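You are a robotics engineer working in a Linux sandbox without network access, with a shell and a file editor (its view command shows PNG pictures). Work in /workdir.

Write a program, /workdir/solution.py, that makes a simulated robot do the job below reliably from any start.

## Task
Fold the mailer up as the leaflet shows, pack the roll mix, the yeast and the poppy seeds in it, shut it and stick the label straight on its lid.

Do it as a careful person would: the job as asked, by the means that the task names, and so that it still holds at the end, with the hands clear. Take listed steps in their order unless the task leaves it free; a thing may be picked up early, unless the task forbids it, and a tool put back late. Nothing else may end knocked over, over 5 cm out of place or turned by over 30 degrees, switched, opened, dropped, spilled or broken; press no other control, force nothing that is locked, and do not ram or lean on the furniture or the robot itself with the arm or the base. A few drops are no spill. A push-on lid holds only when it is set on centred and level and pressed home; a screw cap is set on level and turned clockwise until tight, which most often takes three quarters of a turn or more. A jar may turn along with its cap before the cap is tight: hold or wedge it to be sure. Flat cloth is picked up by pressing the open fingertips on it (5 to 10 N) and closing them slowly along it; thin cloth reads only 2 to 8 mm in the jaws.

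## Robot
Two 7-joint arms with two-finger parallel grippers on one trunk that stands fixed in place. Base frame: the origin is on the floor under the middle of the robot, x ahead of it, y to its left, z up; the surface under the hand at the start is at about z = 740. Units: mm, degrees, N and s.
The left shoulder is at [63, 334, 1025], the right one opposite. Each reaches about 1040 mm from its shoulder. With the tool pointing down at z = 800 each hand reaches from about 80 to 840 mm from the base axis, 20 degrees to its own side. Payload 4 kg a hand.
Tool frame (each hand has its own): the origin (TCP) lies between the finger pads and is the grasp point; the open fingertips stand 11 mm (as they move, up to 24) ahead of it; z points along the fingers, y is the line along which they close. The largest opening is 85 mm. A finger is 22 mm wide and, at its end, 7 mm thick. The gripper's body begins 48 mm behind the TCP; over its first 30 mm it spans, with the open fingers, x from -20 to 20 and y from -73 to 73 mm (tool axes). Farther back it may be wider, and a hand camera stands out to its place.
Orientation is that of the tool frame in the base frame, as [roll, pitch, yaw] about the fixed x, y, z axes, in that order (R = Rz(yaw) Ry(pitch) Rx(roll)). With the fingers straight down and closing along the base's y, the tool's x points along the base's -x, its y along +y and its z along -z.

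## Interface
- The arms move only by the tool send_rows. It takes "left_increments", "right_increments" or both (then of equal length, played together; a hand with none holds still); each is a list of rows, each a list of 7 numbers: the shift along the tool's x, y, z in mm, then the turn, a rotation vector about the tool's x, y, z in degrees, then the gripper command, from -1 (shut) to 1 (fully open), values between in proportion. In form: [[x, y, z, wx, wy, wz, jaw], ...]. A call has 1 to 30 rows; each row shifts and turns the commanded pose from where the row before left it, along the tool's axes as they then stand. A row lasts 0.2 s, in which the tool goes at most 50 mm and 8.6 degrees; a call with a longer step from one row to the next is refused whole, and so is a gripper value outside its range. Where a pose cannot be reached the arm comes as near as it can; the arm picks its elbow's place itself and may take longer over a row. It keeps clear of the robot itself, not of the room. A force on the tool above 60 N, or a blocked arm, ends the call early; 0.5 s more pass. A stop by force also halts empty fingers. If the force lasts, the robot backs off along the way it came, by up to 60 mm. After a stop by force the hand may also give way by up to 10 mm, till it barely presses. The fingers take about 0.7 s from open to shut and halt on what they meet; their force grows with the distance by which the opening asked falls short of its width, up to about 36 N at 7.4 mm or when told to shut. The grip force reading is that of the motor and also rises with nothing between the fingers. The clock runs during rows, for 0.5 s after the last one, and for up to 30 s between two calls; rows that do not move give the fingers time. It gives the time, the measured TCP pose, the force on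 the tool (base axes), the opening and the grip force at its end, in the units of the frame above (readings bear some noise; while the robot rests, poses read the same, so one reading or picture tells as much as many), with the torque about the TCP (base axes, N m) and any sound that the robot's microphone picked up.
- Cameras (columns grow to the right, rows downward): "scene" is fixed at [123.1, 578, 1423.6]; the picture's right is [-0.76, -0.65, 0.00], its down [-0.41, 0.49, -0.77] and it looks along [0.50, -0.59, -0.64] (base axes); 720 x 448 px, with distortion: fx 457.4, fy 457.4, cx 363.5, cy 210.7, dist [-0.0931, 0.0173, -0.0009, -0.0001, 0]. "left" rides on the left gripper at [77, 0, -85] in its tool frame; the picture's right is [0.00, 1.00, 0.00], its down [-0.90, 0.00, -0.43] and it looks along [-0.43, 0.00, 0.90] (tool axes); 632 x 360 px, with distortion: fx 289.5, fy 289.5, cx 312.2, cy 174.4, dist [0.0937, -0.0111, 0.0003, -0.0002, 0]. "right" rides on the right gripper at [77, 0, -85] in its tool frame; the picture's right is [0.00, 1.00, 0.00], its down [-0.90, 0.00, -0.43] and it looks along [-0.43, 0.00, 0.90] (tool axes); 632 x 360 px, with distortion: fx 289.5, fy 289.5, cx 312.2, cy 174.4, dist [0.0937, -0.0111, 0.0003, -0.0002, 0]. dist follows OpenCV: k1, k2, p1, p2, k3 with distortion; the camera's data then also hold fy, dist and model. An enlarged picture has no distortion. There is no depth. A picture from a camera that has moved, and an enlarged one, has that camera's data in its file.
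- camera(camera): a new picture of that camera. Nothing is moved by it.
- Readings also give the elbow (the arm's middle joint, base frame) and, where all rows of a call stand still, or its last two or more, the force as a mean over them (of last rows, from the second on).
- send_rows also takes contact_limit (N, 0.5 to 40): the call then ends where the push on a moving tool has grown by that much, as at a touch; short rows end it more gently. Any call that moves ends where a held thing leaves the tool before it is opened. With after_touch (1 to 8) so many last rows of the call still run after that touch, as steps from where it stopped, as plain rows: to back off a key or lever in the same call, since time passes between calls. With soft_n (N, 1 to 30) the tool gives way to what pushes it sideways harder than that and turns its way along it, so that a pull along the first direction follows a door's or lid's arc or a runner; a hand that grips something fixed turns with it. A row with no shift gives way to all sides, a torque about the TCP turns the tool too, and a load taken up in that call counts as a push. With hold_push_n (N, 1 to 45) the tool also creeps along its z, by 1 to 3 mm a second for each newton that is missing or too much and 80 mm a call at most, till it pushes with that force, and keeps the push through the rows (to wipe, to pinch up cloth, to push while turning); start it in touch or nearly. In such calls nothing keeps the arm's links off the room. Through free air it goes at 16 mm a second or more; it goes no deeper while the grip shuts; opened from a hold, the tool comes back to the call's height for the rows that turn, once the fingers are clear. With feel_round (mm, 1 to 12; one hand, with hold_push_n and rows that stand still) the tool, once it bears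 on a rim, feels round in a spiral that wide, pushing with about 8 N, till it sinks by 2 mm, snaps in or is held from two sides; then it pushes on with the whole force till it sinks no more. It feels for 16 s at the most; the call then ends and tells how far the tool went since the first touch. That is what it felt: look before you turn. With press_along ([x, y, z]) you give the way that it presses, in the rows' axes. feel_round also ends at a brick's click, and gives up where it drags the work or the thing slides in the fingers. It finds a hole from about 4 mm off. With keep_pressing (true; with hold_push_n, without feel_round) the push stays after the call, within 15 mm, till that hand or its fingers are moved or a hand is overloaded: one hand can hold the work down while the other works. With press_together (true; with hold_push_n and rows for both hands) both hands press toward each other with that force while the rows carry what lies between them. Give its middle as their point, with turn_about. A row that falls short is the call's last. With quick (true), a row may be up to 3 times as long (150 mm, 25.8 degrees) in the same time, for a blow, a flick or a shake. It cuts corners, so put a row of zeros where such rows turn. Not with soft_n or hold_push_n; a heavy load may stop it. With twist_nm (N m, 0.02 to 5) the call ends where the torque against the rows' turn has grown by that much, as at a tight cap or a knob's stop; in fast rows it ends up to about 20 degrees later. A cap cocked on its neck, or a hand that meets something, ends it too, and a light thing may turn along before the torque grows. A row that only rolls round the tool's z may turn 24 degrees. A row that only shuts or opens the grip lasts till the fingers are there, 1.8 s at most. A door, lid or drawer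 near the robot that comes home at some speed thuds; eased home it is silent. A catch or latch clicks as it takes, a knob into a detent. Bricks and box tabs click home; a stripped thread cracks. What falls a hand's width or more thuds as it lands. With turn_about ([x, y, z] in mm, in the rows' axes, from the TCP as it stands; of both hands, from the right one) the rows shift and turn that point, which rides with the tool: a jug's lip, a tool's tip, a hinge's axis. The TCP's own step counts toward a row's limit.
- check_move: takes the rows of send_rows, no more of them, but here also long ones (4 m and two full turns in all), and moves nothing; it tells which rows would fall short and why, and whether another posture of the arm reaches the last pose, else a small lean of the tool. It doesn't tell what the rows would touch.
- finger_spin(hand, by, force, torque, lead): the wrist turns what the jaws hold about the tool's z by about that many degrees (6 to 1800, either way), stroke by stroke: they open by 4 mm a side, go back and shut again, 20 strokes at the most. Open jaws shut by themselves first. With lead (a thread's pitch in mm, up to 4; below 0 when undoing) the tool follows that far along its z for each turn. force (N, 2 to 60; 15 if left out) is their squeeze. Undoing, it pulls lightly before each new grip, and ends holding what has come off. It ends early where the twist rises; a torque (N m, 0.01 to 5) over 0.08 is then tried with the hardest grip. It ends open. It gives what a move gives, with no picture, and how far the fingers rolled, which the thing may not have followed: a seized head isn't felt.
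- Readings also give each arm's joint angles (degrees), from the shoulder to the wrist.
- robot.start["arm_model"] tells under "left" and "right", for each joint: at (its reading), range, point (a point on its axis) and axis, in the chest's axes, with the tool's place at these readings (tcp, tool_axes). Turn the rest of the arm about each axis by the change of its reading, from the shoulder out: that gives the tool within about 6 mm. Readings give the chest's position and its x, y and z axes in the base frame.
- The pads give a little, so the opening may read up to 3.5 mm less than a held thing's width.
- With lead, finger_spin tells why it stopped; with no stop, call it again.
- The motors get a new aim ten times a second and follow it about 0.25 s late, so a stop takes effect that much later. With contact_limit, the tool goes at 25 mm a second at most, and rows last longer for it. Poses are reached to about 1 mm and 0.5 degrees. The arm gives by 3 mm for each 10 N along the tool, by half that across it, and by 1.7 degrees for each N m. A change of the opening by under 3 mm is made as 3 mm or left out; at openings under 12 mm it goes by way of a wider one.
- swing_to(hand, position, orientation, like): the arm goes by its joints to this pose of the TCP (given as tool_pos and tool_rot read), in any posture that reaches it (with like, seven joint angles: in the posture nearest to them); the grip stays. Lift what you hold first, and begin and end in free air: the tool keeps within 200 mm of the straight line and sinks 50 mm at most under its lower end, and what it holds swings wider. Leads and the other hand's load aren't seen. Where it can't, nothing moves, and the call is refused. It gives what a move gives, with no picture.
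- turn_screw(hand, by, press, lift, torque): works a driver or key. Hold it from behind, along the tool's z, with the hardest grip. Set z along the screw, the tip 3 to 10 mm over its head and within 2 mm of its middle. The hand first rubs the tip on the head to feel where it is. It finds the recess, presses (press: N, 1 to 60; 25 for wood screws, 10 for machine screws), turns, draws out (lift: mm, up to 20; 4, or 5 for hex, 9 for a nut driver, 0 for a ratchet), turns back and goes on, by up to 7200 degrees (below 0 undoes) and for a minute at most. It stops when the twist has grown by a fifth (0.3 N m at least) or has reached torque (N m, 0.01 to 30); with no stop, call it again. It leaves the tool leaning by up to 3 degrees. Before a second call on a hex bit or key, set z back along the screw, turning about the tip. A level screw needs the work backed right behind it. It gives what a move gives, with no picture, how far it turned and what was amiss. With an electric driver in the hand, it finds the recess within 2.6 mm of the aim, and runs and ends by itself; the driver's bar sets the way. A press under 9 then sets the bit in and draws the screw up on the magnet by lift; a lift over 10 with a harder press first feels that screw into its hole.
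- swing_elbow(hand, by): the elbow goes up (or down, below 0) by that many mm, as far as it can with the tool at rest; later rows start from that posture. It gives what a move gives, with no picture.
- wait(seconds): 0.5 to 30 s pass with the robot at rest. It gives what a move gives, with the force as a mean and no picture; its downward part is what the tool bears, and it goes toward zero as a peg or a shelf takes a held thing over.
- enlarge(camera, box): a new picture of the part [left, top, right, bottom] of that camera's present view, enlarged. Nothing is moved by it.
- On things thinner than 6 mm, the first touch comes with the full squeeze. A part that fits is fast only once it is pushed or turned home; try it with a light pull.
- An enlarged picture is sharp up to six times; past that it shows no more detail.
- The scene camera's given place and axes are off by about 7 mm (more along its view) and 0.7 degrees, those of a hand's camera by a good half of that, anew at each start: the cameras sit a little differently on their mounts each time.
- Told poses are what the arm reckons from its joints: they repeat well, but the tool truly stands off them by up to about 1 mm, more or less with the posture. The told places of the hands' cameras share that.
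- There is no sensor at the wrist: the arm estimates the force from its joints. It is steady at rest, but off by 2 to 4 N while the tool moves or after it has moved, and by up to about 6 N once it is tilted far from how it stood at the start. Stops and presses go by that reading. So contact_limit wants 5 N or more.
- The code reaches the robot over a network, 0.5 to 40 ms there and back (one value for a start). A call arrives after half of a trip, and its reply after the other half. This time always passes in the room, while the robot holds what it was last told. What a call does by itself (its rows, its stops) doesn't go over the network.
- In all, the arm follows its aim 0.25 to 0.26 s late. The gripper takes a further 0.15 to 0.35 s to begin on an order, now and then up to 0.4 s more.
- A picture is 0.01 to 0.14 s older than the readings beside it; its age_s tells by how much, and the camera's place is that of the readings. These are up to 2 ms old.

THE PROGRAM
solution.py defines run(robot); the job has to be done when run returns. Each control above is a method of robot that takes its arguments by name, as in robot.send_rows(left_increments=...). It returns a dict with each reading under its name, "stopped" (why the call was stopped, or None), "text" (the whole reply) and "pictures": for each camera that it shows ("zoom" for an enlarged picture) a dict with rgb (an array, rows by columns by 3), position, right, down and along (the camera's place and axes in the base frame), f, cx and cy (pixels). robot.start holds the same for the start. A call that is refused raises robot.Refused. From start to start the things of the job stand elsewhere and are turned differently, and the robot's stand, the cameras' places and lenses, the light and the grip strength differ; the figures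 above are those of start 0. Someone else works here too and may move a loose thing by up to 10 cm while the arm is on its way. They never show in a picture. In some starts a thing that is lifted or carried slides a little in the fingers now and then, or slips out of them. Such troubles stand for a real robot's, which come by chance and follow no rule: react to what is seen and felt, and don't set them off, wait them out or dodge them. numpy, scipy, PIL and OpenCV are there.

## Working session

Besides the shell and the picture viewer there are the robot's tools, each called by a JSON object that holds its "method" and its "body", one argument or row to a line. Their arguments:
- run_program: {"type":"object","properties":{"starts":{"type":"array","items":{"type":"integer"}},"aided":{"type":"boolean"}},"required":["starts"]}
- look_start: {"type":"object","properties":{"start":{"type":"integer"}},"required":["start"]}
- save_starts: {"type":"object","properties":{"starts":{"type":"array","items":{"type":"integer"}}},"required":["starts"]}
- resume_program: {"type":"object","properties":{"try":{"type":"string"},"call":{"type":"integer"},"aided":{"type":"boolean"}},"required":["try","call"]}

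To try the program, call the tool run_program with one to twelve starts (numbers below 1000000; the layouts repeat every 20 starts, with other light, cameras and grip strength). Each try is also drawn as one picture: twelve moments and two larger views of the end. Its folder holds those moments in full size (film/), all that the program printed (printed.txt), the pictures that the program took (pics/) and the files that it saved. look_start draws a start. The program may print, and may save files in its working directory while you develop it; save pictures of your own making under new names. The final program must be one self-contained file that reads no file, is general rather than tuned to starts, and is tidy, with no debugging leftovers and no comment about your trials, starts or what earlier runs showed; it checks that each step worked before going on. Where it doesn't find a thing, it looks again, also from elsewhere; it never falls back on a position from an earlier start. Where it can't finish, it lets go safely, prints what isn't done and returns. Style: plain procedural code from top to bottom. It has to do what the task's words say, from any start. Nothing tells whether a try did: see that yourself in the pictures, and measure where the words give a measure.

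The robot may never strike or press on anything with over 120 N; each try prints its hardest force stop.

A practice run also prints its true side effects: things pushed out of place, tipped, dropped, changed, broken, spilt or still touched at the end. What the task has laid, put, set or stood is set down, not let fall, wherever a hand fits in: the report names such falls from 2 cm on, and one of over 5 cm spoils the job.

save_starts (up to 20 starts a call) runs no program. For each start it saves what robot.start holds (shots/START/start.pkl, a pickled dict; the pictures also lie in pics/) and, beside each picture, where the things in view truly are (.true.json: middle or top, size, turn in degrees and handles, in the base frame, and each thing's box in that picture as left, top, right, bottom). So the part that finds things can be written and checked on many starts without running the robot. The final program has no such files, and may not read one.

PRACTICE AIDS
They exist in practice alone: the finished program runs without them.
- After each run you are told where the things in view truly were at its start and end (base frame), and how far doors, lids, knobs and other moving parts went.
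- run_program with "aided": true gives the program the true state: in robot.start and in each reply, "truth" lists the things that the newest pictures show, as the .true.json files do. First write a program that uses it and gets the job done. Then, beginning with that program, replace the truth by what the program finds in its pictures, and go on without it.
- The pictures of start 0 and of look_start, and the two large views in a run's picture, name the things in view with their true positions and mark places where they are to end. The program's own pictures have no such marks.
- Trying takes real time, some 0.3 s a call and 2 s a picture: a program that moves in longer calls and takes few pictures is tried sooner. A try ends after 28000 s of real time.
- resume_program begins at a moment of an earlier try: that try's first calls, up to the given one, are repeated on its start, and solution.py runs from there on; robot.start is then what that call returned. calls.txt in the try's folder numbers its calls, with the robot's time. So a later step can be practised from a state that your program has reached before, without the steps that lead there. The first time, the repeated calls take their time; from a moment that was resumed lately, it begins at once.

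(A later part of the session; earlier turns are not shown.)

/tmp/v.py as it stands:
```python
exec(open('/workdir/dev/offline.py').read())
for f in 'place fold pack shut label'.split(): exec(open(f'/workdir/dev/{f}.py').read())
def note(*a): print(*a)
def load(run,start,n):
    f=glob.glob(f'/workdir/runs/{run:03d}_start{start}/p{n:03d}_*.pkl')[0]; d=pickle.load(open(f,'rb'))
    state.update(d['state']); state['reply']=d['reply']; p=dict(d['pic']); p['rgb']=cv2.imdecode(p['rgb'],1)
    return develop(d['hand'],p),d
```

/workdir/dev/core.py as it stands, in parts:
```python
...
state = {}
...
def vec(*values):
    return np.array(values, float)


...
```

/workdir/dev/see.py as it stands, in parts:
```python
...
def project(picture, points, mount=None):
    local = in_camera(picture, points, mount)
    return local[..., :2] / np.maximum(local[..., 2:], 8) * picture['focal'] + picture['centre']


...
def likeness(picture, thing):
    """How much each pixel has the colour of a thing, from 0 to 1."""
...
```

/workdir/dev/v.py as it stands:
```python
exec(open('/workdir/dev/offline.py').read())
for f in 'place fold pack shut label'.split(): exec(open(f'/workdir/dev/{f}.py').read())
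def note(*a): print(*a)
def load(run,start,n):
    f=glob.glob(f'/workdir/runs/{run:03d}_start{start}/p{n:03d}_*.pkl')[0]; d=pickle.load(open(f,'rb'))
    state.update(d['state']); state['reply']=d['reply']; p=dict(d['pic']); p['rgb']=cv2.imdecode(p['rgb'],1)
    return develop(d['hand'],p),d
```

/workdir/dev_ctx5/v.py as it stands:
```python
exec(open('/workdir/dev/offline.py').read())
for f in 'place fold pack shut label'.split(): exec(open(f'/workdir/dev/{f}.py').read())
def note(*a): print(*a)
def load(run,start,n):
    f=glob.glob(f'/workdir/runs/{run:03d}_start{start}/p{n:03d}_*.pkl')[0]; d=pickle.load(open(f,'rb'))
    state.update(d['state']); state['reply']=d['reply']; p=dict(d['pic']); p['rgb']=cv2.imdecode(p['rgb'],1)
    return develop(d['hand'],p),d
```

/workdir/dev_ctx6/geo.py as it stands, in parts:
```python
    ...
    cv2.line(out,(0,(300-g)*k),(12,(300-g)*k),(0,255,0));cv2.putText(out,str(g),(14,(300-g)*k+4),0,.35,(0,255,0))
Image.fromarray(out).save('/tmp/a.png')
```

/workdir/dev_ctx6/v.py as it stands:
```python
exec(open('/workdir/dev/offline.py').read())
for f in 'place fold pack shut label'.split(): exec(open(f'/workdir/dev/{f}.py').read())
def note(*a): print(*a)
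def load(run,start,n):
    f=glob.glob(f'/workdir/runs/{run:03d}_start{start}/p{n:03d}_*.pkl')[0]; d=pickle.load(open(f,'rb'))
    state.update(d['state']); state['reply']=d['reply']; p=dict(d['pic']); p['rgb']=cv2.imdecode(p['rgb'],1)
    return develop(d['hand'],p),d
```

{"method": "run_program", "body": {
  "starts": [21,23,24,25,26,29,35,38],
  "aided": true
}}

```text
start 21: the program ran to its end; ended at 1365 s after 781 calls; force stops 0; side effects: none; picture: runs/056_start21/film.png
truly, at the start (base frame, mm): mailer middle [401.0, 102.0, 741.0], turned -104.0 degrees; roll mix middle [614.0, 396.0, 756.0], turned -65.0 degrees; mailer inside top [405.0, 101.0, 743.0], turned -104.0 degrees; yeast middle [407.0, 440.0, 750.0], turned -83.0 degrees; poppy seeds middle [559.0, 270.0, 750.0], turned 98.0 degrees; label middle [534.0, -235.0, 815.0], turned -78.0 degrees; mailer right back ear middle [456.0, -36.0, 741.0], turned to 0.0 degrees (shut 90.0, open 0.0); mailer right wall top middle [363.0, -53.0, 741.0], turned to 0.0 degrees (shut 90.0, open 0.0); mailer right lid wing middle [546.0, -45.0, 741.0], turned to 0.0 degrees (shut 90.0, open 0.0); mailer right outer wall middle [370.0, -21.0, 741.0], turned to -0.0 degrees (shut 90.0, open 0.0); mailer right inner wall middle [355.0, -84.0, 741.0], turned to 0.0 degrees (shut 90.0, open 0.0); label feeder middle [568.0, -228.0, 777.0], turned -78.0 degrees; mailer back wall middle [486.0, 81.0, 741.0], turned to -0.0 degrees (shut 90.0, open 0.0); mailer lid middle [570.0, 61.0, 741.0], turned to -0.0 degrees (shut 90.0, open 0.0); mailer right front ear middle [288.0, 5.0, 741.0], turned to -0.0 degrees (shut 90.0, open 0.0); mailer tuck flap middle [651.0, 41.0, 741.0], turned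 to -0.0 degrees (shut 90.0, open 0.0)
truly, at the end (base frame, mm): mailer middle [560.0, 161.0, 741.0], turned -92.0 degrees; label middle [558.0, 137.0, 799.0], turned -92.0 degrees; label feeder middle [568.0, -228.0, 777.0], turned -78.0 degrees; mailer right wall top middle [556.0, 66.0, 800.0], turned to 84.6 degrees (shut 90.0, open 0.0); mailer left wall top middle [564.0, 256.0, 800.0], turned to 87.2 degrees (shut 90.0, open 0.0); mailer left front ear middle [531.0, 257.0, 769.0], turned to 89.5 degrees (shut 90.0, open 0.0); mailer right outer wall middle [556.0, 62.0, 771.0], turned to 89.5 degrees (shut 90.0, open 0.0); mailer left outer wall middle [564.0, 259.0, 771.0], turned to 89.5 degrees (shut 90.0, open 0.0); mailer right inner wall middle [556.0, 70.0, 772.0], turned to 94.7 degrees (shut 90.0, open 0.0); mailer right lid wing middle [557.0, 76.0, 776.0], turned to 96.3 degrees (shut 90.0, open 0.0); mailer left inner wall middle [564.0, 252.0, 771.0], turned to 92.1 degrees (shut 90.0, open 0.0); mailer left lid wing middle [564.0, 245.0, 776.0], turned to 97.5 degrees (shut 90.0, open 0.0); mailer front wall middle [501.0, 163.0, 770.0], turned to 89.6 degrees (shut 90.0, open 0.0); mailer tuck flap middle [504.0, 163.0, 769.0], turned to 88.0 degrees (shut 90.0, open 0.0); mailer lid middle [561.0, 161.0, 797.0], turned to 91.5 degrees (shut 90.0, open 0.0)
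truly, parts that move: mailer right back ear turns from 90 (shut) to 0 (open) degrees: 0 at the start, -58.9 to 124.5 on the way, 89.5 at the end; mailer right wall top turns from 90 (shut) to 0 (open) degrees: 0 at the start, -2.6 to 87.5 on the way, 84.6 at the end; mailer right lid wing turns from 90 (shut) to 0 (open) degrees: 0 at the start, -0.8 to 163 on the way, 96.3 at the end; mailer right outer wall turns from 90 (shut) to 0 (open) degrees: -0 at the start, -0.2 to 90.7 on the way, 89.5 at the end; mailer right inner wall turns from 90 (shut) to 0 (open) degrees: 0 at the start, 0 to 140.5 on the way, 94.7 at the end; mailer back wall turns from 90 (shut) to 0 (open) degrees: -0 at the start, -0 to 156.4 on the way, 90.8 at the end; mailer lid turns from 90 (shut) to 0 (open) degrees: -0 at the start, -6.9 to 91.5 on the way, 91.5 at the end; mailer right front ear turns from 90 (shut) to 0 (open) degrees: -0 at the start, -39.3 to 123.2 on the way, 89.5 at the end
The mailer is folded, packed, shut and labelled.

start 23: the program ran to its end; ended at 1302 s after 798 calls; force stops 0; side effects: none; picture: runs/056_start23/film.png
truly, at the start (base frame, mm): mailer middle [429.0, 58.0, 741.0], turned -78.0 degrees; roll mix middle [552.0, 302.0, 756.0], turned 164.0 degrees; mailer inside top [433.0, 59.0, 743.0], turned -78.0 degrees; yeast middle [526.0, 396.0, 750.0], turned -22.0 degrees; poppy seeds middle [552.0, 485.0, 750.0], turned -125.0 degrees; label middle [650.0, -226.0, 815.0], turned -122.0 degrees; mailer right front ear middle [369.0, -78.0, 741.0], turned to -0.0 degrees (shut 90.0, open 0.0); mailer front wall middle [343.0, 40.0, 741.0], turned to 0.0 degrees (shut 90.0, open 0.0); mailer right outer wall middle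 [455.0, -67.0, 741.0], turned to -0.0 degrees (shut 90.0, open 0.0); mailer right wall top middle [462.0, -99.0, 741.0], turned to 0.0 degrees (shut 90.0, open 0.0); mailer right inner wall middle [468.0, -130.0, 741.0], turned to 0.0 degrees (shut 90.0, open 0.0); mailer right back ear middle [539.0, -43.0, 741.0], turned to 0.0 degrees (shut 90.0, open 0.0); mailer back wall middle [516.0, 76.0, 741.0], turned to -0.0 degrees (shut 90.0, open 0.0); mailer left front ear middle [320.0, 159.0, 741.0], turned to -0.0 degrees (shut 90.0, open 0.0); mailer left lid wing middle [579.0, 200.0, 741.0], turned to 0.0 degrees (shut 90.0, open 0.0); mailer left outer wall middle [404.0, 183.0, 741.0], turned to -0.0 degrees (shut 90.0, open 0.0)
truly, at the end (base frame, mm): mailer middle [563.0, 177.0, 741.0], turned -89.0 degrees; label middle [564.0, 152.0, 799.0], turned -89.0 degrees; mailer left wall top middle [562.0, 272.0, 800.0], turned to 86.1 degrees (shut 90.0, open 0.0); mailer right wall top middle [564.0, 82.0, 800.0], turned to 82.3 degrees (shut 90.0, open 0.0); mailer left outer wall middle [562.0, 275.0, 771.0], turned to 89.5 degrees (shut 90.0, open 0.0); mailer right outer wall middle [564.0, 78.0, 771.0], turned to 89.6 degrees (shut 90.0, open 0.0); mailer left inner wall middle [562.0, 268.0, 771.0], turned to 93.2 degrees (shut 90.0, open 0.0); mailer right inner wall middle [564.0, 85.0, 772.0], turned to 96.9 degrees (shut 90.0, open 0.0); mailer left lid wing middle [563.0, 262.0, 776.0], turned to 95.8 degrees (shut 90.0, open 0.0); mailer right lid wing middle [564.0, 92.0, 776.0], turned to 95.9 degrees (shut 90.0, open 0.0); label feeder middle [681.0, -244.0, 777.0], turned -122.0 degrees; mailer front wall middle [504.0, 176.0, 770.0], turned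 to 89.6 degrees (shut 90.0, open 0.0); mailer tuck flap middle [507.0, 176.0, 769.0], turned to 88.0 degrees (shut 90.0, open 0.0); mailer lid middle [564.0, 177.0, 797.0], turned to 91.5 degrees (shut 90.0, open 0.0)
truly, parts that move: mailer right front ear turns from 90 (shut) to 0 (open) degrees: -0 at the start, -34.4 to 121.7 on the way, 89.5 at the end; mailer front wall turns from 90 (shut) to 0 (open) degrees: 0 at the start, 0 to 150 on the way, 89.6 at the end; mailer right outer wall turns from 90 (shut) to 0 (open) degrees: -0 at the start, -0.3 to 90.5 on the way, 89.6 at the end; mailer right wall top turns from 90 (shut) to 0 (open) degrees: 0 at the start, -2.8 to 83.8 on the way, 82.3 at the end; mailer right inner wall turns from 90 (shut) to 0 (open) degrees: 0 at the start, 0 to 140.4 on the way, 96.9 at the end; mailer right back ear turns from 90 (shut) to 0 (open) degrees: 0 at the start, -57.5 to 122.4 on the way, 89.5 at the end; mailer back wall turns from 90 (shut) to 0 (open) degrees: -0 at the start, -0 to 155.9 on the way, 90.8 at the end; mailer left front ear turns from 90 (shut) to 0 (open) degrees: -0 at the start, -34.4 to 121.3 on the way, 89.5 at the end
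The mailer is folded, packed, shut and labelled.

start 24: the program ran to its end; ended at 1290 s after 785 calls; force stops 0; side effects: none; picture: runs/056_start24/film.png
truly, at the start (base frame, mm): mailer middle [376.0, 89.0, 741.0], turned -101.0 degrees; roll mix middle [542.0, 251.0, 756.0], turned -22.0 degrees; mailer inside top [380.0, 88.0, 743.0], turned -101.0 degrees; yeast middle [374.0, 412.0, 750.0], turned 85.0 degrees; poppy seeds middle [495.0, 410.0, 750.0], turned 29.0 degrees; label middle [435.0, -354.0, 815.0], turned -78.0 degrees; mailer right outer wall middle [353.0, -36.0, 741.0], turned to -0.0 degrees (shut 90.0, open 0.0); mailer right wall top middle [347.0, -68.0, 741.0], turned to 0.0 degrees (shut 90.0, open 0.0); mailer right back ear middle [439.0, -46.0, 741.0], turned to 0.0 degrees (shut 90.0, open 0.0); mailer right inner wall middle [341.0, -99.0, 741.0], turned to 0.0 degrees (shut 90.0, open 0.0); mailer right front ear middle [269.0, -14.0, 741.0], turned to -0.0 degrees (shut 90.0, open 0.0); mailer back wall middle [463.0, 73.0, 741.0], turned to -0.0 degrees (shut 90.0, open 0.0); mailer left inner wall middle [412.0, 277.0, 741.0], turned to 0.0 degrees (shut 90.0, open 0.0); mailer front wall middle [290.0, 105.0, 741.0], turned to 0.0 degrees (shut 90.0, open 0.0); mailer right lid wing middle [529.0, -50.0, 741.0], turned to 0.0 degrees (shut 90.0, open 0.0); mailer lid middle [548.0, 57.0, 741.0], turned to -0.0 degrees (shut 90.0, open 0.0)
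truly, at the end (base frame, mm): mailer middle [559.0, 74.0, 741.0], turned -89.0 degrees; label middle [563.0, 51.0, 799.0], turned -89.0 degrees; label feeder middle [470.0, -346.0, 777.0], turned -78.0 degrees; mailer left wall top middle [557.0, 169.0, 800.0], turned to 88.2 degrees (shut 90.0, open 0.0); mailer right wall top middle [561.0, -21.0, 800.0], turned to 84.1 degrees (shut 90.0, open 0.0); mailer left front ear middle [524.0, 169.0, 769.0], turned to 89.5 degrees (shut 90.0, open 0.0); mailer left outer wall middle [557.0, 173.0, 771.0], turned to 89.5 degrees (shut 90.0, open 0.0); mailer right outer wall middle [561.0, -24.0, 771.0], turned to 89.5 degrees (shut 90.0, open 0.0); mailer left inner wall middle [557.0, 165.0, 771.0], turned to 91.1 degrees (shut 90.0, open 0.0); mailer right inner wall middle [561.0, -17.0, 772.0], turned to 95.2 degrees (shut 90.0, open 0.0); mailer left lid wing middle [558.0, 159.0, 776.0], turned to 96.8 degrees (shut 90.0, open 0.0); mailer right lid wing middle [561.0, -10.0, 776.0], turned to 96.9 degrees (shut 90.0, open 0.0); mailer front wall middle [500.0, 73.0, 770.0], turned to 89.4 degrees (shut 90.0, open 0.0); mailer tuck flap middle [503.0, 73.0, 769.0], turned to 88.0 degrees (shut 90.0, open 0.0); mailer lid middle [560.0, 74.0, 797.0], turned to 91.5 degrees (shut 90.0, open 0.0)
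truly, parts that move: mailer right outer wall turns from 90 (shut) to 0 (open) degrees: -0 at the start, -0.1 to 90.6 on the way, 89.5 at the end; mailer right wall top turns from 90 (shut) to 0 (open) degrees: 0 at the start, -2.7 to 84.8 on the way, 84.1 at the end; mailer right back ear turns from 90 (shut) to 0 (open) degrees: 0 at the start, -63.5 to 124.2 on the way, 89.5 at the end; mailer right inner wall turns from 90 (shut) to 0 (open) degrees: 0 at the start, 0 to 140.5 on the way, 95.2 at the end; mailer right front ear turns from 90 (shut) to 0 (open) degrees: -0 at the start, -39.7 to 123.9 on the way, 89.5 at the end; mailer back wall turns from 90 (shut) to 0 (open) degrees: -0 at the start, -0 to 157.7 on the way, 90.8 at the end; mailer left inner wall turns from 90 (shut) to 0 (open) degrees: 0 at the start, -0.1 to 139.8 on the way, 91.1 at the end; mailer front wall turns from 90 (shut) to 0 (open) degrees: 0 at the start, 0 to 151.2 on the way, 89.4 at the end
The mailer is folded, packed, shut and labelled.

start 25: the program ran to its end; ended at 1241 s after 749 calls; force stops 0; side effects: none; picture: runs/056_start25/film.png
truly, at the start (base frame, mm): mailer middle [396.0, 64.0, 741.0], turned -116.0 degrees; roll mix middle [624.0, 267.0, 756.0], turned 134.0 degrees; mailer inside top [400.0, 62.0, 743.0], turned -116.0 degrees; yeast middle [482.0, 422.0, 750.0], turned 111.0 degrees; poppy seeds middle [513.0, 330.0, 750.0], turned -60.0 degrees; label middle [473.0, -299.0, 815.0], turned -87.0 degrees; mailer right back ear middle [421.0, -83.0, 741.0], turned to 0.0 degrees (shut 90.0, open 0.0); mailer right lid wing middle [507.0, -111.0, 741.0], turned to 0.0 degrees (shut 90.0, open 0.0); mailer back wall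 middle [476.0, 25.0, 741.0], turned to -0.0 degrees (shut 90.0, open 0.0); mailer right outer wall middle [341.0, -51.0, 741.0], turned to -0.0 degrees (shut 90.0, open 0.0); mailer lid middle [553.0, -13.0, 741.0], turned to -0.0 degrees (shut 90.0, open 0.0); mailer right wall top middle [326.0, -80.0, 741.0], turned to 0.0 degrees (shut 90.0, open 0.0); mailer right inner wall middle [312.0, -108.0, 741.0], turned to 0.0 degrees (shut 90.0, open 0.0); mailer tuck flap middle [628.0, -49.0, 741.0], turned to -0.0 degrees (shut 90.0, open 0.0); label feeder middle [508.0, -298.0, 777.0], turned -87.0 degrees; mailer right front ear middle [265.0, -7.0, 741.0], turned to -0.0 degrees (shut 90.0, open 0.0)
truly, at the end (base frame, mm): mailer middle [561.0, 100.0, 741.0], turned -90.0 degrees; label middle [566.0, 76.0, 799.0], turned -91.0 degrees; label feeder middle [508.0, -298.0, 777.0], turned -87.0 degrees; mailer right wall top middle [560.0, 4.0, 800.0], turned to 84.0 degrees (shut 90.0, open 0.0); mailer left wall top middle [561.0, 195.0, 800.0], turned to 86.9 degrees (shut 90.0, open 0.0); mailer left front ear middle [528.0, 195.0, 769.0], turned to 89.5 degrees (shut 90.0, open 0.0); mailer right outer wall middle [560.0, 1.0, 771.0], turned to 89.5 degrees (shut 90.0, open 0.0); mailer left outer wall middle [561.0, 198.0, 771.0], turned to 89.5 degrees (shut 90.0, open 0.0); mailer right inner wall middle [560.0, 8.0, 772.0], turned to 95.3 degrees (shut 90.0, open 0.0); mailer left inner wall middle [561.0, 191.0, 771.0], turned to 92.4 degrees (shut 90.0, open 0.0); mailer right lid wing middle [561.0, 14.0, 776.0], turned to 94.8 degrees (shut 90.0, open 0.0); mailer left lid wing middle [561.0, 184.0, 776.0], turned to 96.7 degrees (shut 90.0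, open 0.0); mailer front wall middle [501.0, 100.0, 770.0], turned to 89.4 degrees (shut 90.0, open 0.0); mailer tuck flap middle [504.0, 100.0, 769.0], turned to 88.0 degrees (shut 90.0, open 0.0); mailer lid middle [561.0, 100.0, 797.0], turned to 91.5 degrees (shut 90.0, open 0.0)
truly, parts that move: mailer right back ear turns from 90 (shut) to 0 (open) degrees: 0 at the start, -60.6 to 121.6 on the way, 89.5 at the end; mailer right lid wing turns from 90 (shut) to 0 (open) degrees: 0 at the start, -0.7 to 159.4 on the way, 94.8 at the end; mailer back wall turns from 90 (shut) to 0 (open) degrees: -0 at the start, -0 to 156.9 on the way, 90.8 at the end; mailer right outer wall turns from 90 (shut) to 0 (open) degrees: -0 at the start, -0 to 90.5 on the way, 89.5 at the end; mailer lid turns from 90 (shut) to 0 (open) degrees: -0 at the start, -6.5 to 91.5 on the way, 91.5 at the end; mailer right wall top turns from 90 (shut) to 0 (open) degrees: 0 at the start, -3 to 85.7 on the way, 84 at the end; mailer right inner wall turns from 90 (shut) to 0 (open) degrees: 0 at the start, 0 to 139.5 on the way, 95.3 at the end; mailer tuck flap turns from 90 (shut) to 0 (open) degrees: -0 at the start, -0 to 126.5 on the way, 88 at the end
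The mailer is folded, packed, shut and labelled.

start 26: the program ran to its end; ended at 1198 s after 744 calls; force stops 0; side effects: none; picture: runs/056_start26/film.png
truly, at the start (base frame, mm): mailer middle [412.0, 19.0, 741.0], turned -68.0 degrees; roll mix middle [681.0, 360.0, 756.0], turned -120.0 degrees; mailer inside top [416.0, 20.0, 743.0], turned -68.0 degrees; yeast middle [492.0, 366.0, 750.0], turned 160.0 degrees; poppy seeds middle [589.0, 395.0, 750.0], turned -76.0 degrees; label middle [507.0, -283.0, 815.0], turned -106.0 degrees; mailer right outer wall middle [460.0, -100.0, 741.0], turned to -0.0 degrees (shut 90.0, open 0.0); mailer right wall top middle [473.0, -130.0, 741.0], turned to 0.0 degrees (shut 90.0, open 0.0); mailer right inner wall middle [485.0, -159.0, 741.0], turned to 0.0 degrees (shut 90.0, open 0.0); mailer right front ear middle [378.0, -126.0, 741.0], turned to -0.0 degrees (shut 90.0, open 0.0); mailer right back ear middle [538.0, -61.0, 741.0], turned to 0.0 degrees (shut 90.0, open 0.0); mailer front wall middle [331.0, -14.0, 741.0], turned to 0.0 degrees (shut 90.0, open 0.0); label feeder middle [541.0, -293.0, 777.0], turned -106.0 degrees; mailer back wall middle [494.0, 52.0, 741.0], turned to -0.0 degrees (shut 90.0, open 0.0); mailer right lid wing middle [616.0, -16.0, 741.0], turned to 0.0 degrees (shut 90.0, open 0.0); mailer left inner wall middle [340.0, 196.0, 741.0], turned to 0.0 degrees (shut 90.0, open 0.0)
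truly, at the end (base frame, mm): label middle [559.0, 104.0, 799.0], turned -86.0 degrees; label feeder middle [541.0, -293.0, 777.0], turned -106.0 degrees; mailer left wall top middle [555.0, 218.0, 800.0], turned to 84.7 degrees (shut 90.0, open 0.0); mailer right wall top middle [563.0, 28.0, 800.0], turned to 85.1 degrees (shut 90.0, open 0.0); mailer left front ear middle [522.0, 217.0, 769.0], turned to 89.5 degrees (shut 90.0, open 0.0); mailer left outer wall middle [555.0, 222.0, 771.0], turned to 89.5 degrees (shut 90.0, open 0.0); mailer right outer wall middle [563.0, 25.0, 771.0], turned to 89.5 degrees (shut 90.0, open 0.0); mailer left inner wall middle [555.0, 215.0, 772.0], turned to 94.6 degrees (shut 90.0, open 0.0); mailer left lid wing middle [556.0, 209.0, 776.0], turned to 93.9 degrees (shut 90.0, open 0.0); mailer right inner wall middle [563.0, 32.0, 772.0], turned to 94.2 degrees (shut 90.0, open 0.0); mailer right lid wing middle [563.0, 38.0, 776.0], turned to 94.8 degrees (shut 90.0, open 0.0); mailer front wall middle [500.0, 121.0, 770.0], turned to 89.6 degrees (shut 90.0, open 0.0); mailer tuck flap middle [503.0, 121.0, 769.0], turned to 88.0 degrees (shut 90.0, open 0.0); mailer lid middle [560.0, 123.0, 797.0], turned to 91.5 degrees (shut 90.0, open 0.0)
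truly, parts that move: mailer right outer wall turns from 90 (shut) to 0 (open) degrees: -0 at the start, -0.2 to 90.5 on the way, 89.5 at the end; mailer right wall top turns from 90 (shut) to 0 (open) degrees: 0 at the start, -3.2 to 87.9 on the way, 85.1 at the end; mailer right inner wall turns from 90 (shut) to 0 (open) degrees: 0 at the start, 0 to 140.1 on the way, 94.2 at the end; mailer right front ear turns from 90 (shut) to 0 (open) degrees: -0 at the start, -34.2 to 120.2 on the way, 89.5 at the end; mailer right back ear turns from 90 (shut) to 0 (open) degrees: 0 at the start, -63.2 to 121.2 on the way, 89.5 at the end; mailer front wall turns from 90 (shut) to 0 (open) degrees: 0 at the start, 0 to 149.9 on the way, 89.6 at the end; mailer back wall turns from 90 (shut) to 0 (open) degrees: -0 at the start, -0 to 157.5 on the way, 90.8 at the end; mailer right lid wing turns from 90 (shut) to 0 (open) degrees: 0 at the start, 0 to 159.7 on the way, 94.8 at the end
The mailer is folded, packed, shut and labelled.

start 29: the program ran to its end; ended at 1295 s after 779 calls; force stops 0; side effects: none; picture: runs/056_start29/film.png
truly, at the start (base frame, mm): mailer middle [370.0, 5.0, 741.0], turned -107.0 degrees; roll mix middle [694.0, 278.0, 756.0], turned 95.0 degrees; mailer inside top [374.0, 4.0, 743.0], turned -107.0 degrees; yeast middle [493.0, 349.0, 750.0], turned 39.0 degrees; poppy seeds middle [566.0, 160.0, 750.0], turned 180.0 degrees; label middle [443.0, -317.0, 815.0], turned -74.0 degrees; mailer right lid wing middle [505.0, -151.0, 741.0], turned to 0.0 degrees (shut 90.0, open 0.0); mailer lid middle [536.0, -47.0, 741.0], turned to -0.0 degrees (shut 90.0, open 0.0); mailer tuck flap middle [615.0,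 -72.0, 741.0], turned to -0.0 degrees (shut 90.0, open 0.0); mailer right back ear middle [416.0, -136.0, 741.0], turned to 0.0 degrees (shut 90.0, open 0.0); mailer back wall middle [454.0, -21.0, 741.0], turned to -0.0 degrees (shut 90.0, open 0.0); label feeder middle [478.0, -307.0, 777.0], turned -74.0 degrees; mailer left lid wing middle [570.0, 56.0, 741.0], turned to 0.0 degrees (shut 90.0, open 0.0); mailer right outer wall middle [332.0, -116.0, 741.0], turned to -0.0 degrees (shut 90.0, open 0.0); mailer left back ear middle [489.0, 95.0, 741.0], turned to 0.0 degrees (shut 90.0, open 0.0); mailer right wall top middle [322.0, -147.0, 741.0], turned to 0.0 degrees (shut 90.0, open 0.0)
truly, at the end (base frame, mm): label middle [562.0, 54.0, 799.0], turned -92.0 degrees; label feeder middle [478.0, -307.0, 777.0], turned -74.0 degrees; mailer right wall top middle [556.0, -19.0, 800.0], turned to 86.5 degrees (shut 90.0, open 0.0); mailer left wall top middle [566.0, 171.0, 800.0], turned to 86.0 degrees (shut 90.0, open 0.0); mailer right outer wall middle [556.0, -22.0, 771.0], turned to 89.5 degrees (shut 90.0, open 0.0); mailer right inner wall middle [556.0, -15.0, 771.0], turned to 92.8 degrees (shut 90.0, open 0.0); mailer left outer wall middle [566.0, 175.0, 771.0], turned to 89.5 degrees (shut 90.0, open 0.0); mailer right lid wing middle [557.0, -9.0, 776.0], turned to 94.6 degrees (shut 90.0, open 0.0); mailer left inner wall middle [565.0, 168.0, 771.0], turned to 93.3 degrees (shut 90.0, open 0.0); mailer left lid wing middle [566.0, 161.0, 776.0], turned to 96.4 degrees (shut 90.0, open 0.0); mailer front wall middle [502.0, 79.0, 770.0], turned to 89.6 degrees (shut 90.0, open 0.0); mailer tuck flap middle [505.0, 79.0, 769.0], turned to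 88.0 degrees (shut 90.0, open 0.0); mailer lid middle [561.0, 76.0, 797.0], turned to 91.5 degrees (shut 90.0, open 0.0)
truly, parts that move: mailer right lid wing turns from 90 (shut) to 0 (open) degrees: 0 at the start, 0 to 159.5 on the way, 94.6 at the end; mailer lid turns from 90 (shut) to 0 (open) degrees: -0 at the start, -6.6 to 91.5 on the way, 91.5 at the end; mailer tuck flap turns from 90 (shut) to 0 (open) degrees: -0 at the start, -0 to 115 on the way, 88 at the end; mailer right back ear turns from 90 (shut) to 0 (open) degrees: 0 at the start, -61.2 to 123.3 on the way, 89.5 at the end; mailer back wall turns from 90 (shut) to 0 (open) degrees: -0 at the start, -0 to 157.1 on the way, 90.8 at the end; mailer left lid wing turns from 90 (shut) to 0 (open) degrees: 0 at the start, 0 to 162.4 on the way, 96.4 at the end; mailer right outer wall turns from 90 (shut) to 0 (open) degrees: -0 at the start, -0.3 to 90.5 on the way, 89.5 at the end; mailer left back ear turns from 90 (shut) to 0 (open) degrees: 0 at the start, -61.2 to 122.4 on the way, 89.9 at the end
The mailer is folded, packed, shut and labelled.

start 35: the program ran to its end; ended at 1285 s after 805 calls; force stops 0; side effects: none; picture: runs/056_start35/film.png
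truly, at the start (base frame, mm): mailer middle [541.0, 14.0, 741.0], turned -128.0 degrees; roll mix middle [515.0, 408.0, 756.0], turned -106.0 degrees; mailer inside top [544.0, 12.0, 743.0], turned -128.0 degrees; yeast middle [506.0, 255.0, 750.0], turned 150.0 degrees; poppy seeds middle [396.0, 237.0, 750.0], turned -56.0 degrees; label middle [644.0, -306.0, 815.0], turned -70.0 degrees; mailer right back ear middle [534.0, -135.0, 741.0], turned to 0.0 degrees (shut 90.0, open 0.0); mailer right outer wall middle [462.0, -86.0, 741.0], turned to -0.0 degrees (shut 90.0, open 0.0); mailer right wall top middle [442.0, -111.0, 741.0], turned to 0.0 degrees (shut 90.0, open 0.0); mailer back wall middle [610.0, -40.0, 741.0], turned to -0.0 degrees (shut 90.0, open 0.0); mailer right lid wing middle [611.0, -180.0, 741.0], turned to 0.0 degrees (shut 90.0, open 0.0); mailer right inner wall middle [422.0, -136.0, 741.0], turned to 0.0 degrees (shut 90.0, open 0.0); mailer lid middle [678.0, -94.0, 741.0], turned to -0.0 degrees (shut 90.0, open 0.0); mailer right front ear middle [398.0, -27.0, 741.0], turned to -0.0 degrees (shut 90.0, open 0.0); mailer front wall middle [472.0, 69.0, 741.0], turned to 0.0 degrees (shut 90.0, open 0.0); label feeder middle [677.0, -294.0, 777.0], turned -70.0 degrees
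truly, at the end (base frame, mm): mailer middle [559.0, 91.0, 741.0], turned -91.0 degrees; label middle [560.0, 70.0, 799.0], turned -91.0 degrees; mailer right wall top middle [557.0, -4.0, 800.0], turned to 85.8 degrees (shut 90.0, open 0.0); mailer left wall top middle [561.0, 187.0, 800.0], turned to 86.7 degrees (shut 90.0, open 0.0); label feeder middle [677.0, -294.0, 777.0], turned -70.0 degrees; mailer right outer wall middle [557.0, -7.0, 771.0], turned to 89.5 degrees (shut 90.0, open 0.0); mailer left outer wall middle [561.0, 190.0, 771.0], turned to 89.5 degrees (shut 90.0, open 0.0); mailer right inner wall middle [557.0, 0.0, 771.0], turned to 93.5 degrees (shut 90.0, open 0.0); mailer left inner wall middle [561.0, 183.0, 771.0], turned to 92.6 degrees (shut 90.0, open 0.0); mailer right lid wing middle [557.0, 7.0, 776.0], turned to 96.9 degrees (shut 90.0, open 0.0); mailer left lid wing middle [561.0, 177.0, 776.0], turned to 94.9 degrees (shut 90.0, open 0.0); mailer front wall middle [499.0, 93.0, 770.0], turned to 89.5 degrees (shut 90.0, open 0.0); mailer tuck flap middle [502.0, 93.0, 769.0], turned to 88.0 degrees (shut 90.0, open 0.0); mailer lid middle [559.0, 91.0, 797.0], turned to 91.5 degrees (shut 90.0, open 0.0)
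truly, parts that move: mailer right back ear turns from 90 (shut) to 0 (open) degrees: 0 at the start, -62.3 to 122.3 on the way, 89.5 at the end; mailer right outer wall turns from 90 (shut) to 0 (open) degrees: -0 at the start, -0.1 to 90.5 on the way, 89.5 at the end; mailer right wall top turns from 90 (shut) to 0 (open) degrees: 0 at the start, -3.2 to 88.1 on the way, 85.8 at the end; mailer back wall turns from 90 (shut) to 0 (open) degrees: -0 at the start, -0 to 157.5 on the way, 90.8 at the end; mailer right lid wing turns from 90 (shut) to 0 (open) degrees: 0 at the start, -0.3 to 163.7 on the way, 96.9 at the end; mailer right inner wall turns from 90 (shut) to 0 (open) degrees: 0 at the start, 0 to 140 on the way, 93.5 at the end; mailer lid turns from 90 (shut) to 0 (open) degrees: -0 at the start, -6.2 to 91.5 on the way, 91.5 at the end; mailer right front ear turns from 90 (shut) to 0 (open) degrees: -0 at the start, -39.3 to 119.8 on the way, 89.5 at the end
The mailer is folded, packed, shut and labelled.

start 38: the program ran to its end; ended at 1067 s after 723 calls; force stops 0; side effects: none; picture: runs/056_start38/film.png
truly, at the start (base frame, mm): mailer middle [527.0, 25.0, 741.0], turned -52.0 degrees; roll mix middle [589.0, 316.0, 756.0], turned 113.0 degrees; mailer inside top [530.0, 27.0, 743.0], turned -52.0 degrees; yeast middle [478.0, 312.0, 750.0], turned -149.0 degrees; poppy seeds middle [683.0, 390.0, 750.0], turned -107.0 degrees; label middle [508.0, -294.0, 815.0], turned -111.0 degrees; mailer right front ear middle [534.0, -124.0, 741.0], turned to -0.0 degrees (shut 90.0, open 0.0); mailer right outer wall middle [606.0, -75.0, 741.0], turned to -0.0 degrees (shut 90.0, open 0.0); mailer right wall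 top middle [626.0, -101.0, 741.0], turned to 0.0 degrees (shut 90.0, open 0.0); mailer front wall middle [458.0, -29.0, 741.0], turned to 0.0 degrees (shut 90.0, open 0.0); mailer right inner wall middle [646.0, -126.0, 741.0], turned to 0.0 degrees (shut 90.0, open 0.0); mailer right back ear middle [670.0, -17.0, 741.0], turned to 0.0 degrees (shut 90.0, open 0.0); mailer back wall middle [596.0, 79.0, 741.0], turned to -0.0 degrees (shut 90.0, open 0.0); label feeder middle [541.0, -306.0, 777.0], turned -111.0 degrees; mailer left front ear middle [384.0, 66.0, 741.0], turned to -0.0 degrees (shut 90.0, open 0.0); mailer left outer wall middle [448.0, 125.0, 741.0], turned to -0.0 degrees (shut 90.0, open 0.0)
truly, at the end (base frame, mm): mailer middle [463.0, 26.0, 741.0], turned -89.0 degrees; roll mix middle [465.0, 74.0, 759.0], turned -179.0 degrees; mailer inside top [467.0, 26.0, 743.0], turned -89.0 degrees; yeast middle [477.0, 343.0, 750.0], turned -149.0 degrees; poppy seeds middle [683.0, 390.0, 750.0], turned -107.0 degrees; label middle [508.0, -294.0, 815.0], turned -111.0 degrees; label feeder middle [541.0, -306.0, 777.0], turned -111.0 degrees; mailer left lid wing middle [522.0, 136.0, 858.0], turned to 0.1 degrees (shut 90.0, open 0.0); mailer right lid wing middle [528.0, -81.0, 858.0], turned to 0.3 degrees (shut 90.0, open 0.0); mailer left wall top middle [461.0, 121.0, 799.0], turned to 90.9 degrees (shut 90.0, open 0.0); mailer right wall top middle [466.0, -69.0, 800.0], turned to 88.3 degrees (shut 90.0, open 0.0); mailer left front ear middle [428.0, 120.0, 769.0], turned to 89.5 degrees (shut 90.0, open 0.0); mailer left outer wall middle [461.0, 124.0, 771.0], turned to 89.5 degrees (shut 90.0, open 0.0); mailer right outer wall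 middle [466.0, -73.0, 771.0], turned to 89.5 degrees (shut 90.0, open 0.0); mailer left inner wall middle [461.0, 117.0, 771.0], turned to 88.4 degrees (shut 90.0, open 0.0); mailer right inner wall middle [466.0, -65.0, 771.0], turned to 91.0 degrees (shut 90.0, open 0.0)
truly, parts that move: mailer right front ear turns from 90 (shut) to 0 (open) degrees: -0 at the start, -36.7 to 121.8 on the way, 89.5 at the end; mailer right outer wall turns from 90 (shut) to 0 (open) degrees: -0 at the start, -0.2 to 90.5 on the way, 89.5 at the end; mailer right wall top turns from 90 (shut) to 0 (open) degrees: 0 at the start, -2.9 to 88.8 on the way, 88.3 at the end; mailer front wall turns from 90 (shut) to 0 (open) degrees: 0 at the start, 0 to 150.3 on the way, 89.4 at the end; mailer right inner wall turns from 90 (shut) to 0 (open) degrees: 0 at the start, 0 to 140.7 on the way, 91 at the end; mailer right back ear turns from 90 (shut) to 0 (open) degrees: 0 at the start, -61.3 to 119.7 on the way, 89.5 at the end; mailer back wall turns from 90 (shut) to 0 (open) degrees: -0 at the start, -0 to 157.2 on the way, 89.3 at the end; mailer left front ear turns from 90 (shut) to 0 (open) degrees: -0 at the start, -36.7 to 123.2 on the way, 89.5 at the end
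Could not pack the yeast: the yeast cannot be put into the tray.
Could not pack the yeast: the yeast cannot be put into the tray.
Could not pack the yeast: the yeast cannot be put into the tray.
Not done: pack the yeast; pack the poppy seeds; fold the left wing; fold the right wing; fold the tuck flap; shut the lid; bring the box into place for the label; lay the label on the lid; press the label on straight.
```

```bash
cd /workdir; sed -n '/== 11/,$p' runs/056_start38/log.txt | cut -c1-200 | head -24; grep -h -E "  ! " runs/056_start*/log.txt | grep -v -E "LEFT'|as much as|click" | cut -c1-150; grep -h -E "packed roll|lid down|in-48" runs/056_start*/log.txt | sed -E 's/ L -[0-9]+,[^|]*//' | cut -c1-110
```

```text
793 == 11pack yeast
799 look p45 m=0.94 at [463.  26. -89.] err [-0.1 -1.8  0.4] F=92~1/89 B=90~1/?
802 find p46 yeast [476.5 344.7  30. ] s=0.86 m=1.00 d=0.9 err [-0.5  1.7] -1 z10 tilt 0
821 find p47 yeast [476.8 344.   30.9] s=0.41 m=0.57 d=0.3 err [-0.2  1. ] -0 z10 tilt 0
824 find p48 yeast [477.  344.7  31.9] s=0.61 m=0.95 d=0.8 err [-0.   1.7] 1 z10 tilt 0
830 find p49 yeast [476.9 344.   30.8] s=0.39 m=0.54 d=0.3 err [-0.1  1. ] -0 z10 tilt 0
833 find p50 yeast [477.  344.7  32.8] s=0.82 m=1.00 d=0.8 err [0.  1.7] 2 z10 tilt 0
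839 find p51 yeast [476.8 344.3  30.8] s=0.30 m=0.52 d=0.3 err [-0.2  1.3] -0 z10 tilt 0
842 find p52 yeast [476.7 344.3  31.9] s=0.90 m=1.00 d=0.7 err [-0.3  1.3] 1 z10 tilt 0
848 find p53 yeast [476.9 344.3  30.8] s=0.37 m=0.57 d=0.3 err [-0.1  1.3] -0 z10 tilt 0
851 find p54 yeast [476.8 344.8  32. ] s=0.80 m=1.00 d=0.7 err [-0.2  1.8] 1 z10 tilt 0
857 find p55 yeast [476.8 344.1  30.8] s=0.33 m=0.56 d=0.3 err [-0.2  1.1] -0 z10 tilt 0
860 find p56 yeast [476.8 344.9  32.1] s=0.83 m=1.00 d=0.8 err [-0.2  1.9] 1 z10 tilt 0
866 find p57 yeast [476.6 344.2  30.7] s=0.42 m=0.53 d=0.3 err [-0.4  1.2] -0 z10 tilt 0
870 find p58 yeast [476.9 344.9  31.7] s=0.77 m=1.00 d=0.7 err [-0.1  1.9] 1 z10 tilt 0
875 find p59 yeast [476.9 344.3  30.7] s=0.39 m=0.57 d=0.3 err [-0.1  1.3] -0 z10 tilt 0
879 find p60 yeast [477.2 344.3  32.7] s=0.82 m=0.97 d=0.8 err [0.2 1.3] 2 z10 tilt 0
884 find p61 yeast [476.7 344.1  30.9] s=0.31 m=0.55 d=0.3 err [-0.3  1.1] -0 z10 tilt 0
884 FAILED ['File "solution.py", line 1736, in run', 'File "solution.py", line 1426, in pack', 'File "solution.py", line 1400, in put_in', "raise Failed(f'the {name} cannot be put into the tray')", '<
884 failed R 215,-20,247 f 2,-1,3 L -321,21,88 f -1,0,-1 |  | -2,0,1 0 0
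897 look p62 m=0.97 at [463.  26. -89.] err [ 0.3 -2.2  0.5] F=92~1/89 B=90~1/?
900 find p63 yeast [477.  344.6  32.2] s=0.88 m=1.00 d=0.7 err [0.  1.6] 1 z10 tilt 0
906 find p64 yeast [476.9 344.2  31. ] s=0.33 m=0.54 d=0.3 err [-0.1  1.2] -0 z10 tilt 0
910 find p65 yeast [476.9 344.6  32.2] s=0.82 m=1.00 d=0.8 err [-0.1  1.6] 1 z10 tilt 0
625   ! ['swing -1 sw 20 margin 1']
901   ! ['swing -1 sw 20 margin 6']
1192   ! ['swing -1 sw 50 margin 7']
588   ! ['swing -1 sw 20 margin 5']
680   ! ['swing -1 sw 50 margin 8']
832   ! ['swing -1 sw -10 margin 2']
545   ! ['swing -1 sw 20 margin 4']
782   ! ['swing -1 sw 20 margin 4']
539   ! ['swing -1 sw 20 margin 5']
623   ! ['swing -1 sw 20 margin 8']
754   ! ['swing -1 sw 20 margin 1']
573   ! ['swing -1 sw 20 margin 4']
842   ! ['swing -1 sw 0 margin 7']
822 packed roll mix true [429.0, 109.0, 759.0] -1.0 in mailer [-47.3   1.5  19. ] -89 tilt 0
1108 lid down R 1,-61,77 f 1,-0,-2| L=69 TF=46 | -0,-1,1 0 0
1117 in-48 R -0,-12,77 f 0,2,-2| BW=91 L=61 TF=99 | -0,11,1 0 0
768 packed roll mix true [465.0, 76.0, 759.0] -179.0 in mailer [-47.4   0.8  19. ] -90 tilt 0
1045 lid down R 0,-61,76 f -1,1,-2| LOW=90 L=70 TF=45 | -0,0,1 0 0
1052 in-48 R -1,-11,81 f -0,1,-5| L=54 TF=111 | -0,0,1 0 0
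759 packed roll mix true [416.0, 68.0, 759.0] 0.0 in mailer [-47.8   2.3  19. ] 89 tilt 0
1040 lid down R 1,-60,77 f 1,1,-4| L=70 TF=45 | 1,-1,1 -1 0
1047 in-48 R 1,-12,78 f -1,-1,-4| BW=90 L=55 TF=113 | 1,-0,1 -1 0
727 packed roll mix true [423.0, 79.0, 759.0] 179.0 in mailer [-51.1   3.9  19. ] 90 tilt 0
985 lid down R 1,-61,77 f 1,0,-1| L=69 TF=46 | -2,-1,1 0 0
991 in-48 R 1,-11,78 f 1,-1,-2| BW=91 L=53 TF=114 | -2,-1,1 0 0
697 packed roll mix true [415.0, 75.0, 759.0] -178.0 in mailer [-51.3   1.8  19. ] 90 tilt 0
959 lid down R 1,-61,77 f 1,-1,-2| L=69 TF=45 | -2,0,1 0 0
964 in-48 R 0,-13,79 f 0,0,-4| L=57 TF=109 | -2,0,1 0 0
769 packed roll mix true [424.0, 76.0, 759.0] 176.0 in mailer [-48.6   2.1  19. ] 89 tilt 0
1044 lid down R 0,-61,77 f 2,1,-4| L=69 TF=46 | -1,0,1 0 0
1051 in-48 R 0,-12,78 f 2,1,-5| L=56 TF=111 | -1,0,1 0 0
777 packed roll mix true [467.0, 73.0, 759.0] 176.0 in mailer [-48.6   3.2  19. ] 88 tilt 0
1039 lid down R -0,-61,76 f 1,0,-1| L=70 TF=45 | -1,-0,1 -1 0
1044 in-48 R -1,-14,78 f -1,4,-3| BW=88 L=54 TF=96 | -1,-0,1 -1 0
793 packed roll mix true [465.0, 74.0, 759.0] -179.0 in mailer [-49.8   3.3  19. ] 90 tilt 0
```

```bash
cd /workdir; cat > /tmp/t.py <<'E'
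exec(open('/workdir/dev/v.py').read())
ims=[]
for n in (47,48):
    p,d=load(56,38,n)
    ims+= [p['rgb'].astype(np.uint8),np.repeat((likeness(p,'yeast')*255).astype(np.uint8)[...,None],3,2)]
    t=d['truth']['yeast']; px=project(p,vec(*t['centre'][:2],760)[None])[0].astype(int); sl=(slice(px[1]-12,px[1]+12),slice(px[0]-12,px[0]+12))
    print(state['card'],np.percentile(p['rgb'][sl].reshape(-1,3),[50,80],axis=0),np.median(p['red'][sl]),np.median(p['yellow'][sl]))
cv2.imwrite('/tmp/a.png',cv2.resize(np.vstack([np.hstack(ims[:2]),np.hstack(ims[2:])]),None,fx=.8,fy=.8)[...,::-1])
E
python3 /tmp/t.py
```

```text
{1: array([0.2, 0.4], dtype=float32), -1: array([0.2, 0.3], dtype=float32)} [[253.  249.3 172.3]
 [254.8 254.6 185.3]] 0.020964622 0.36867476
{1: array([0.2, 0.4], dtype=float32), -1: array([0.2, 0.3], dtype=float32)} [[245.  234.8 152.7]
 [252.  248.3 161.8]] 0.041965008 0.4320302
```

View /tmp/a.png

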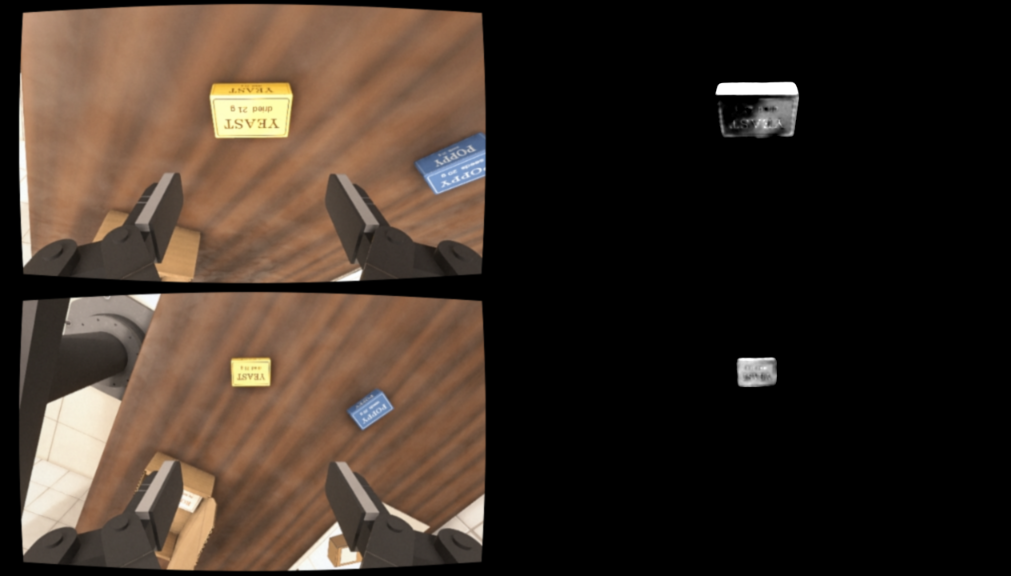

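{"method": "save_starts", "body": {
  "starts": [1000,1001,1002,1003,1004,1005,1006,1007,1008,1009,1010,1011,1012,1013,1014,1015,1016,1017,1018,1019]
}}

```text
shots/1000: start.pkl, pics/000_scene.true.json, pics/000_right.true.json, pics/000_left.true.json
shots/1001: start.pkl, pics/000_scene.true.json, pics/000_right.true.json, pics/000_left.true.json
shots/1002: start.pkl, pics/000_scene.true.json, pics/000_right.true.json, pics/000_left.true.json
shots/1003: start.pkl, pics/000_scene.true.json, pics/000_right.true.json, pics/000_left.true.json
shots/1004: start.pkl, pics/000_scene.true.json, pics/000_right.true.json, pics/000_left.true.json
shots/1005: start.pkl, pics/000_scene.true.json, pics/000_right.true.json, pics/000_left.true.json
shots/1006: start.pkl, pics/000_scene.true.json, pics/000_right.true.json, pics/000_left.true.json
shots/1007: start.pkl, pics/000_scene.true.json, pics/000_right.true.json, pics/000_left.true.json
shots/1008: start.pkl, pics/000_scene.true.json, pics/000_right.true.json, pics/000_left.true.json
shots/1009: start.pkl, pics/000_scene.true.json, pics/000_right.true.json, pics/000_left.true.json
shots/1010: start.pkl, pics/000_scene.true.json, pics/000_right.true.json, pics/000_left.true.json
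shots/1011: start.pkl, pics/000_scene.true.json, pics/000_right.true.json, pics/000_left.true.json
shots/1012: start.pkl, pics/000_scene.true.json, pics/000_right.true.json, pics/000_left.true.json
shots/1013: start.pkl, pics/000_scene.true.json, pics/000_right.true.json, pics/000_left.true.json
shots/1014: start.pkl, pics/000_scene.true.json, pics/000_right.true.json, pics/000_left.true.json
shots/1015: start.pkl, pics/000_scene.true.json, pics/000_right.true.json, pics/000_left.true.json
shots/1016: start.pkl, pics/000_scene.true.json, pics/000_right.true.json, pics/000_left.true.json
shots/1017: start.pkl, pics/000_scene.true.json, pics/000_right.true.json, pics/000_left.true.json
shots/1018: start.pkl, pics/000_scene.true.json, pics/000_right.true.json, pics/000_left.true.json
shots/1019: start.pkl, pics/000_scene.true.json, pics/000_right.true.json, pics/000_left.true.json
```

{"method": "save_starts", "body": {
  "starts": [1020,1021,1022,1023,1024,1025,1026,1027,1028,1029,1030,1031,1032,1033,1034,1035,1036,1037,1038,1039]
}}

```text
shots/1020: start.pkl, pics/000_scene.true.json, pics/000_right.true.json, pics/000_left.true.json
shots/1021: start.pkl, pics/000_scene.true.json, pics/000_right.true.json, pics/000_left.true.json
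shots/1022: start.pkl, pics/000_scene.true.json, pics/000_right.true.json, pics/000_left.true.json
shots/1023: start.pkl, pics/000_scene.true.json, pics/000_right.true.json, pics/000_left.true.json
shots/1024: start.pkl, pics/000_scene.true.json, pics/000_right.true.json, pics/000_left.true.json
shots/1025: start.pkl, pics/000_scene.true.json, pics/000_right.true.json, pics/000_left.true.json
shots/1026: start.pkl, pics/000_scene.true.json, pics/000_right.true.json, pics/000_left.true.json
shots/1027: start.pkl, pics/000_scene.true.json, pics/000_right.true.json, pics/000_left.true.json
shots/1028: start.pkl, pics/000_scene.true.json, pics/000_right.true.json, pics/000_left.true.json
shots/1029: start.pkl, pics/000_scene.true.json, pics/000_right.true.json, pics/000_left.true.json
shots/1030: start.pkl, pics/000_scene.true.json, pics/000_right.true.json, pics/000_left.true.json
shots/1031: start.pkl, pics/000_scene.true.json, pics/000_right.true.json, pics/000_left.true.json
shots/1032: start.pkl, pics/000_scene.true.json, pics/000_right.true.json, pics/000_left.true.json
shots/1033: start.pkl, pics/000_scene.true.json, pics/000_right.true.json, pics/000_left.true.json
shots/1034: start.pkl, pics/000_scene.true.json, pics/000_right.true.json, pics/000_left.true.json
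shots/1035: start.pkl, pics/000_scene.true.json, pics/000_right.true.json, pics/000_left.true.json
shots/1036: start.pkl, pics/000_scene.true.json, pics/000_right.true.json, pics/000_left.true.json
shots/1037: start.pkl, pics/000_scene.true.json, pics/000_right.true.json, pics/000_left.true.json
shots/1038: start.pkl, pics/000_scene.true.json, pics/000_right.true.json, pics/000_left.true.json
shots/1039: start.pkl, pics/000_scene.true.json, pics/000_right.true.json, pics/000_left.true.json
```

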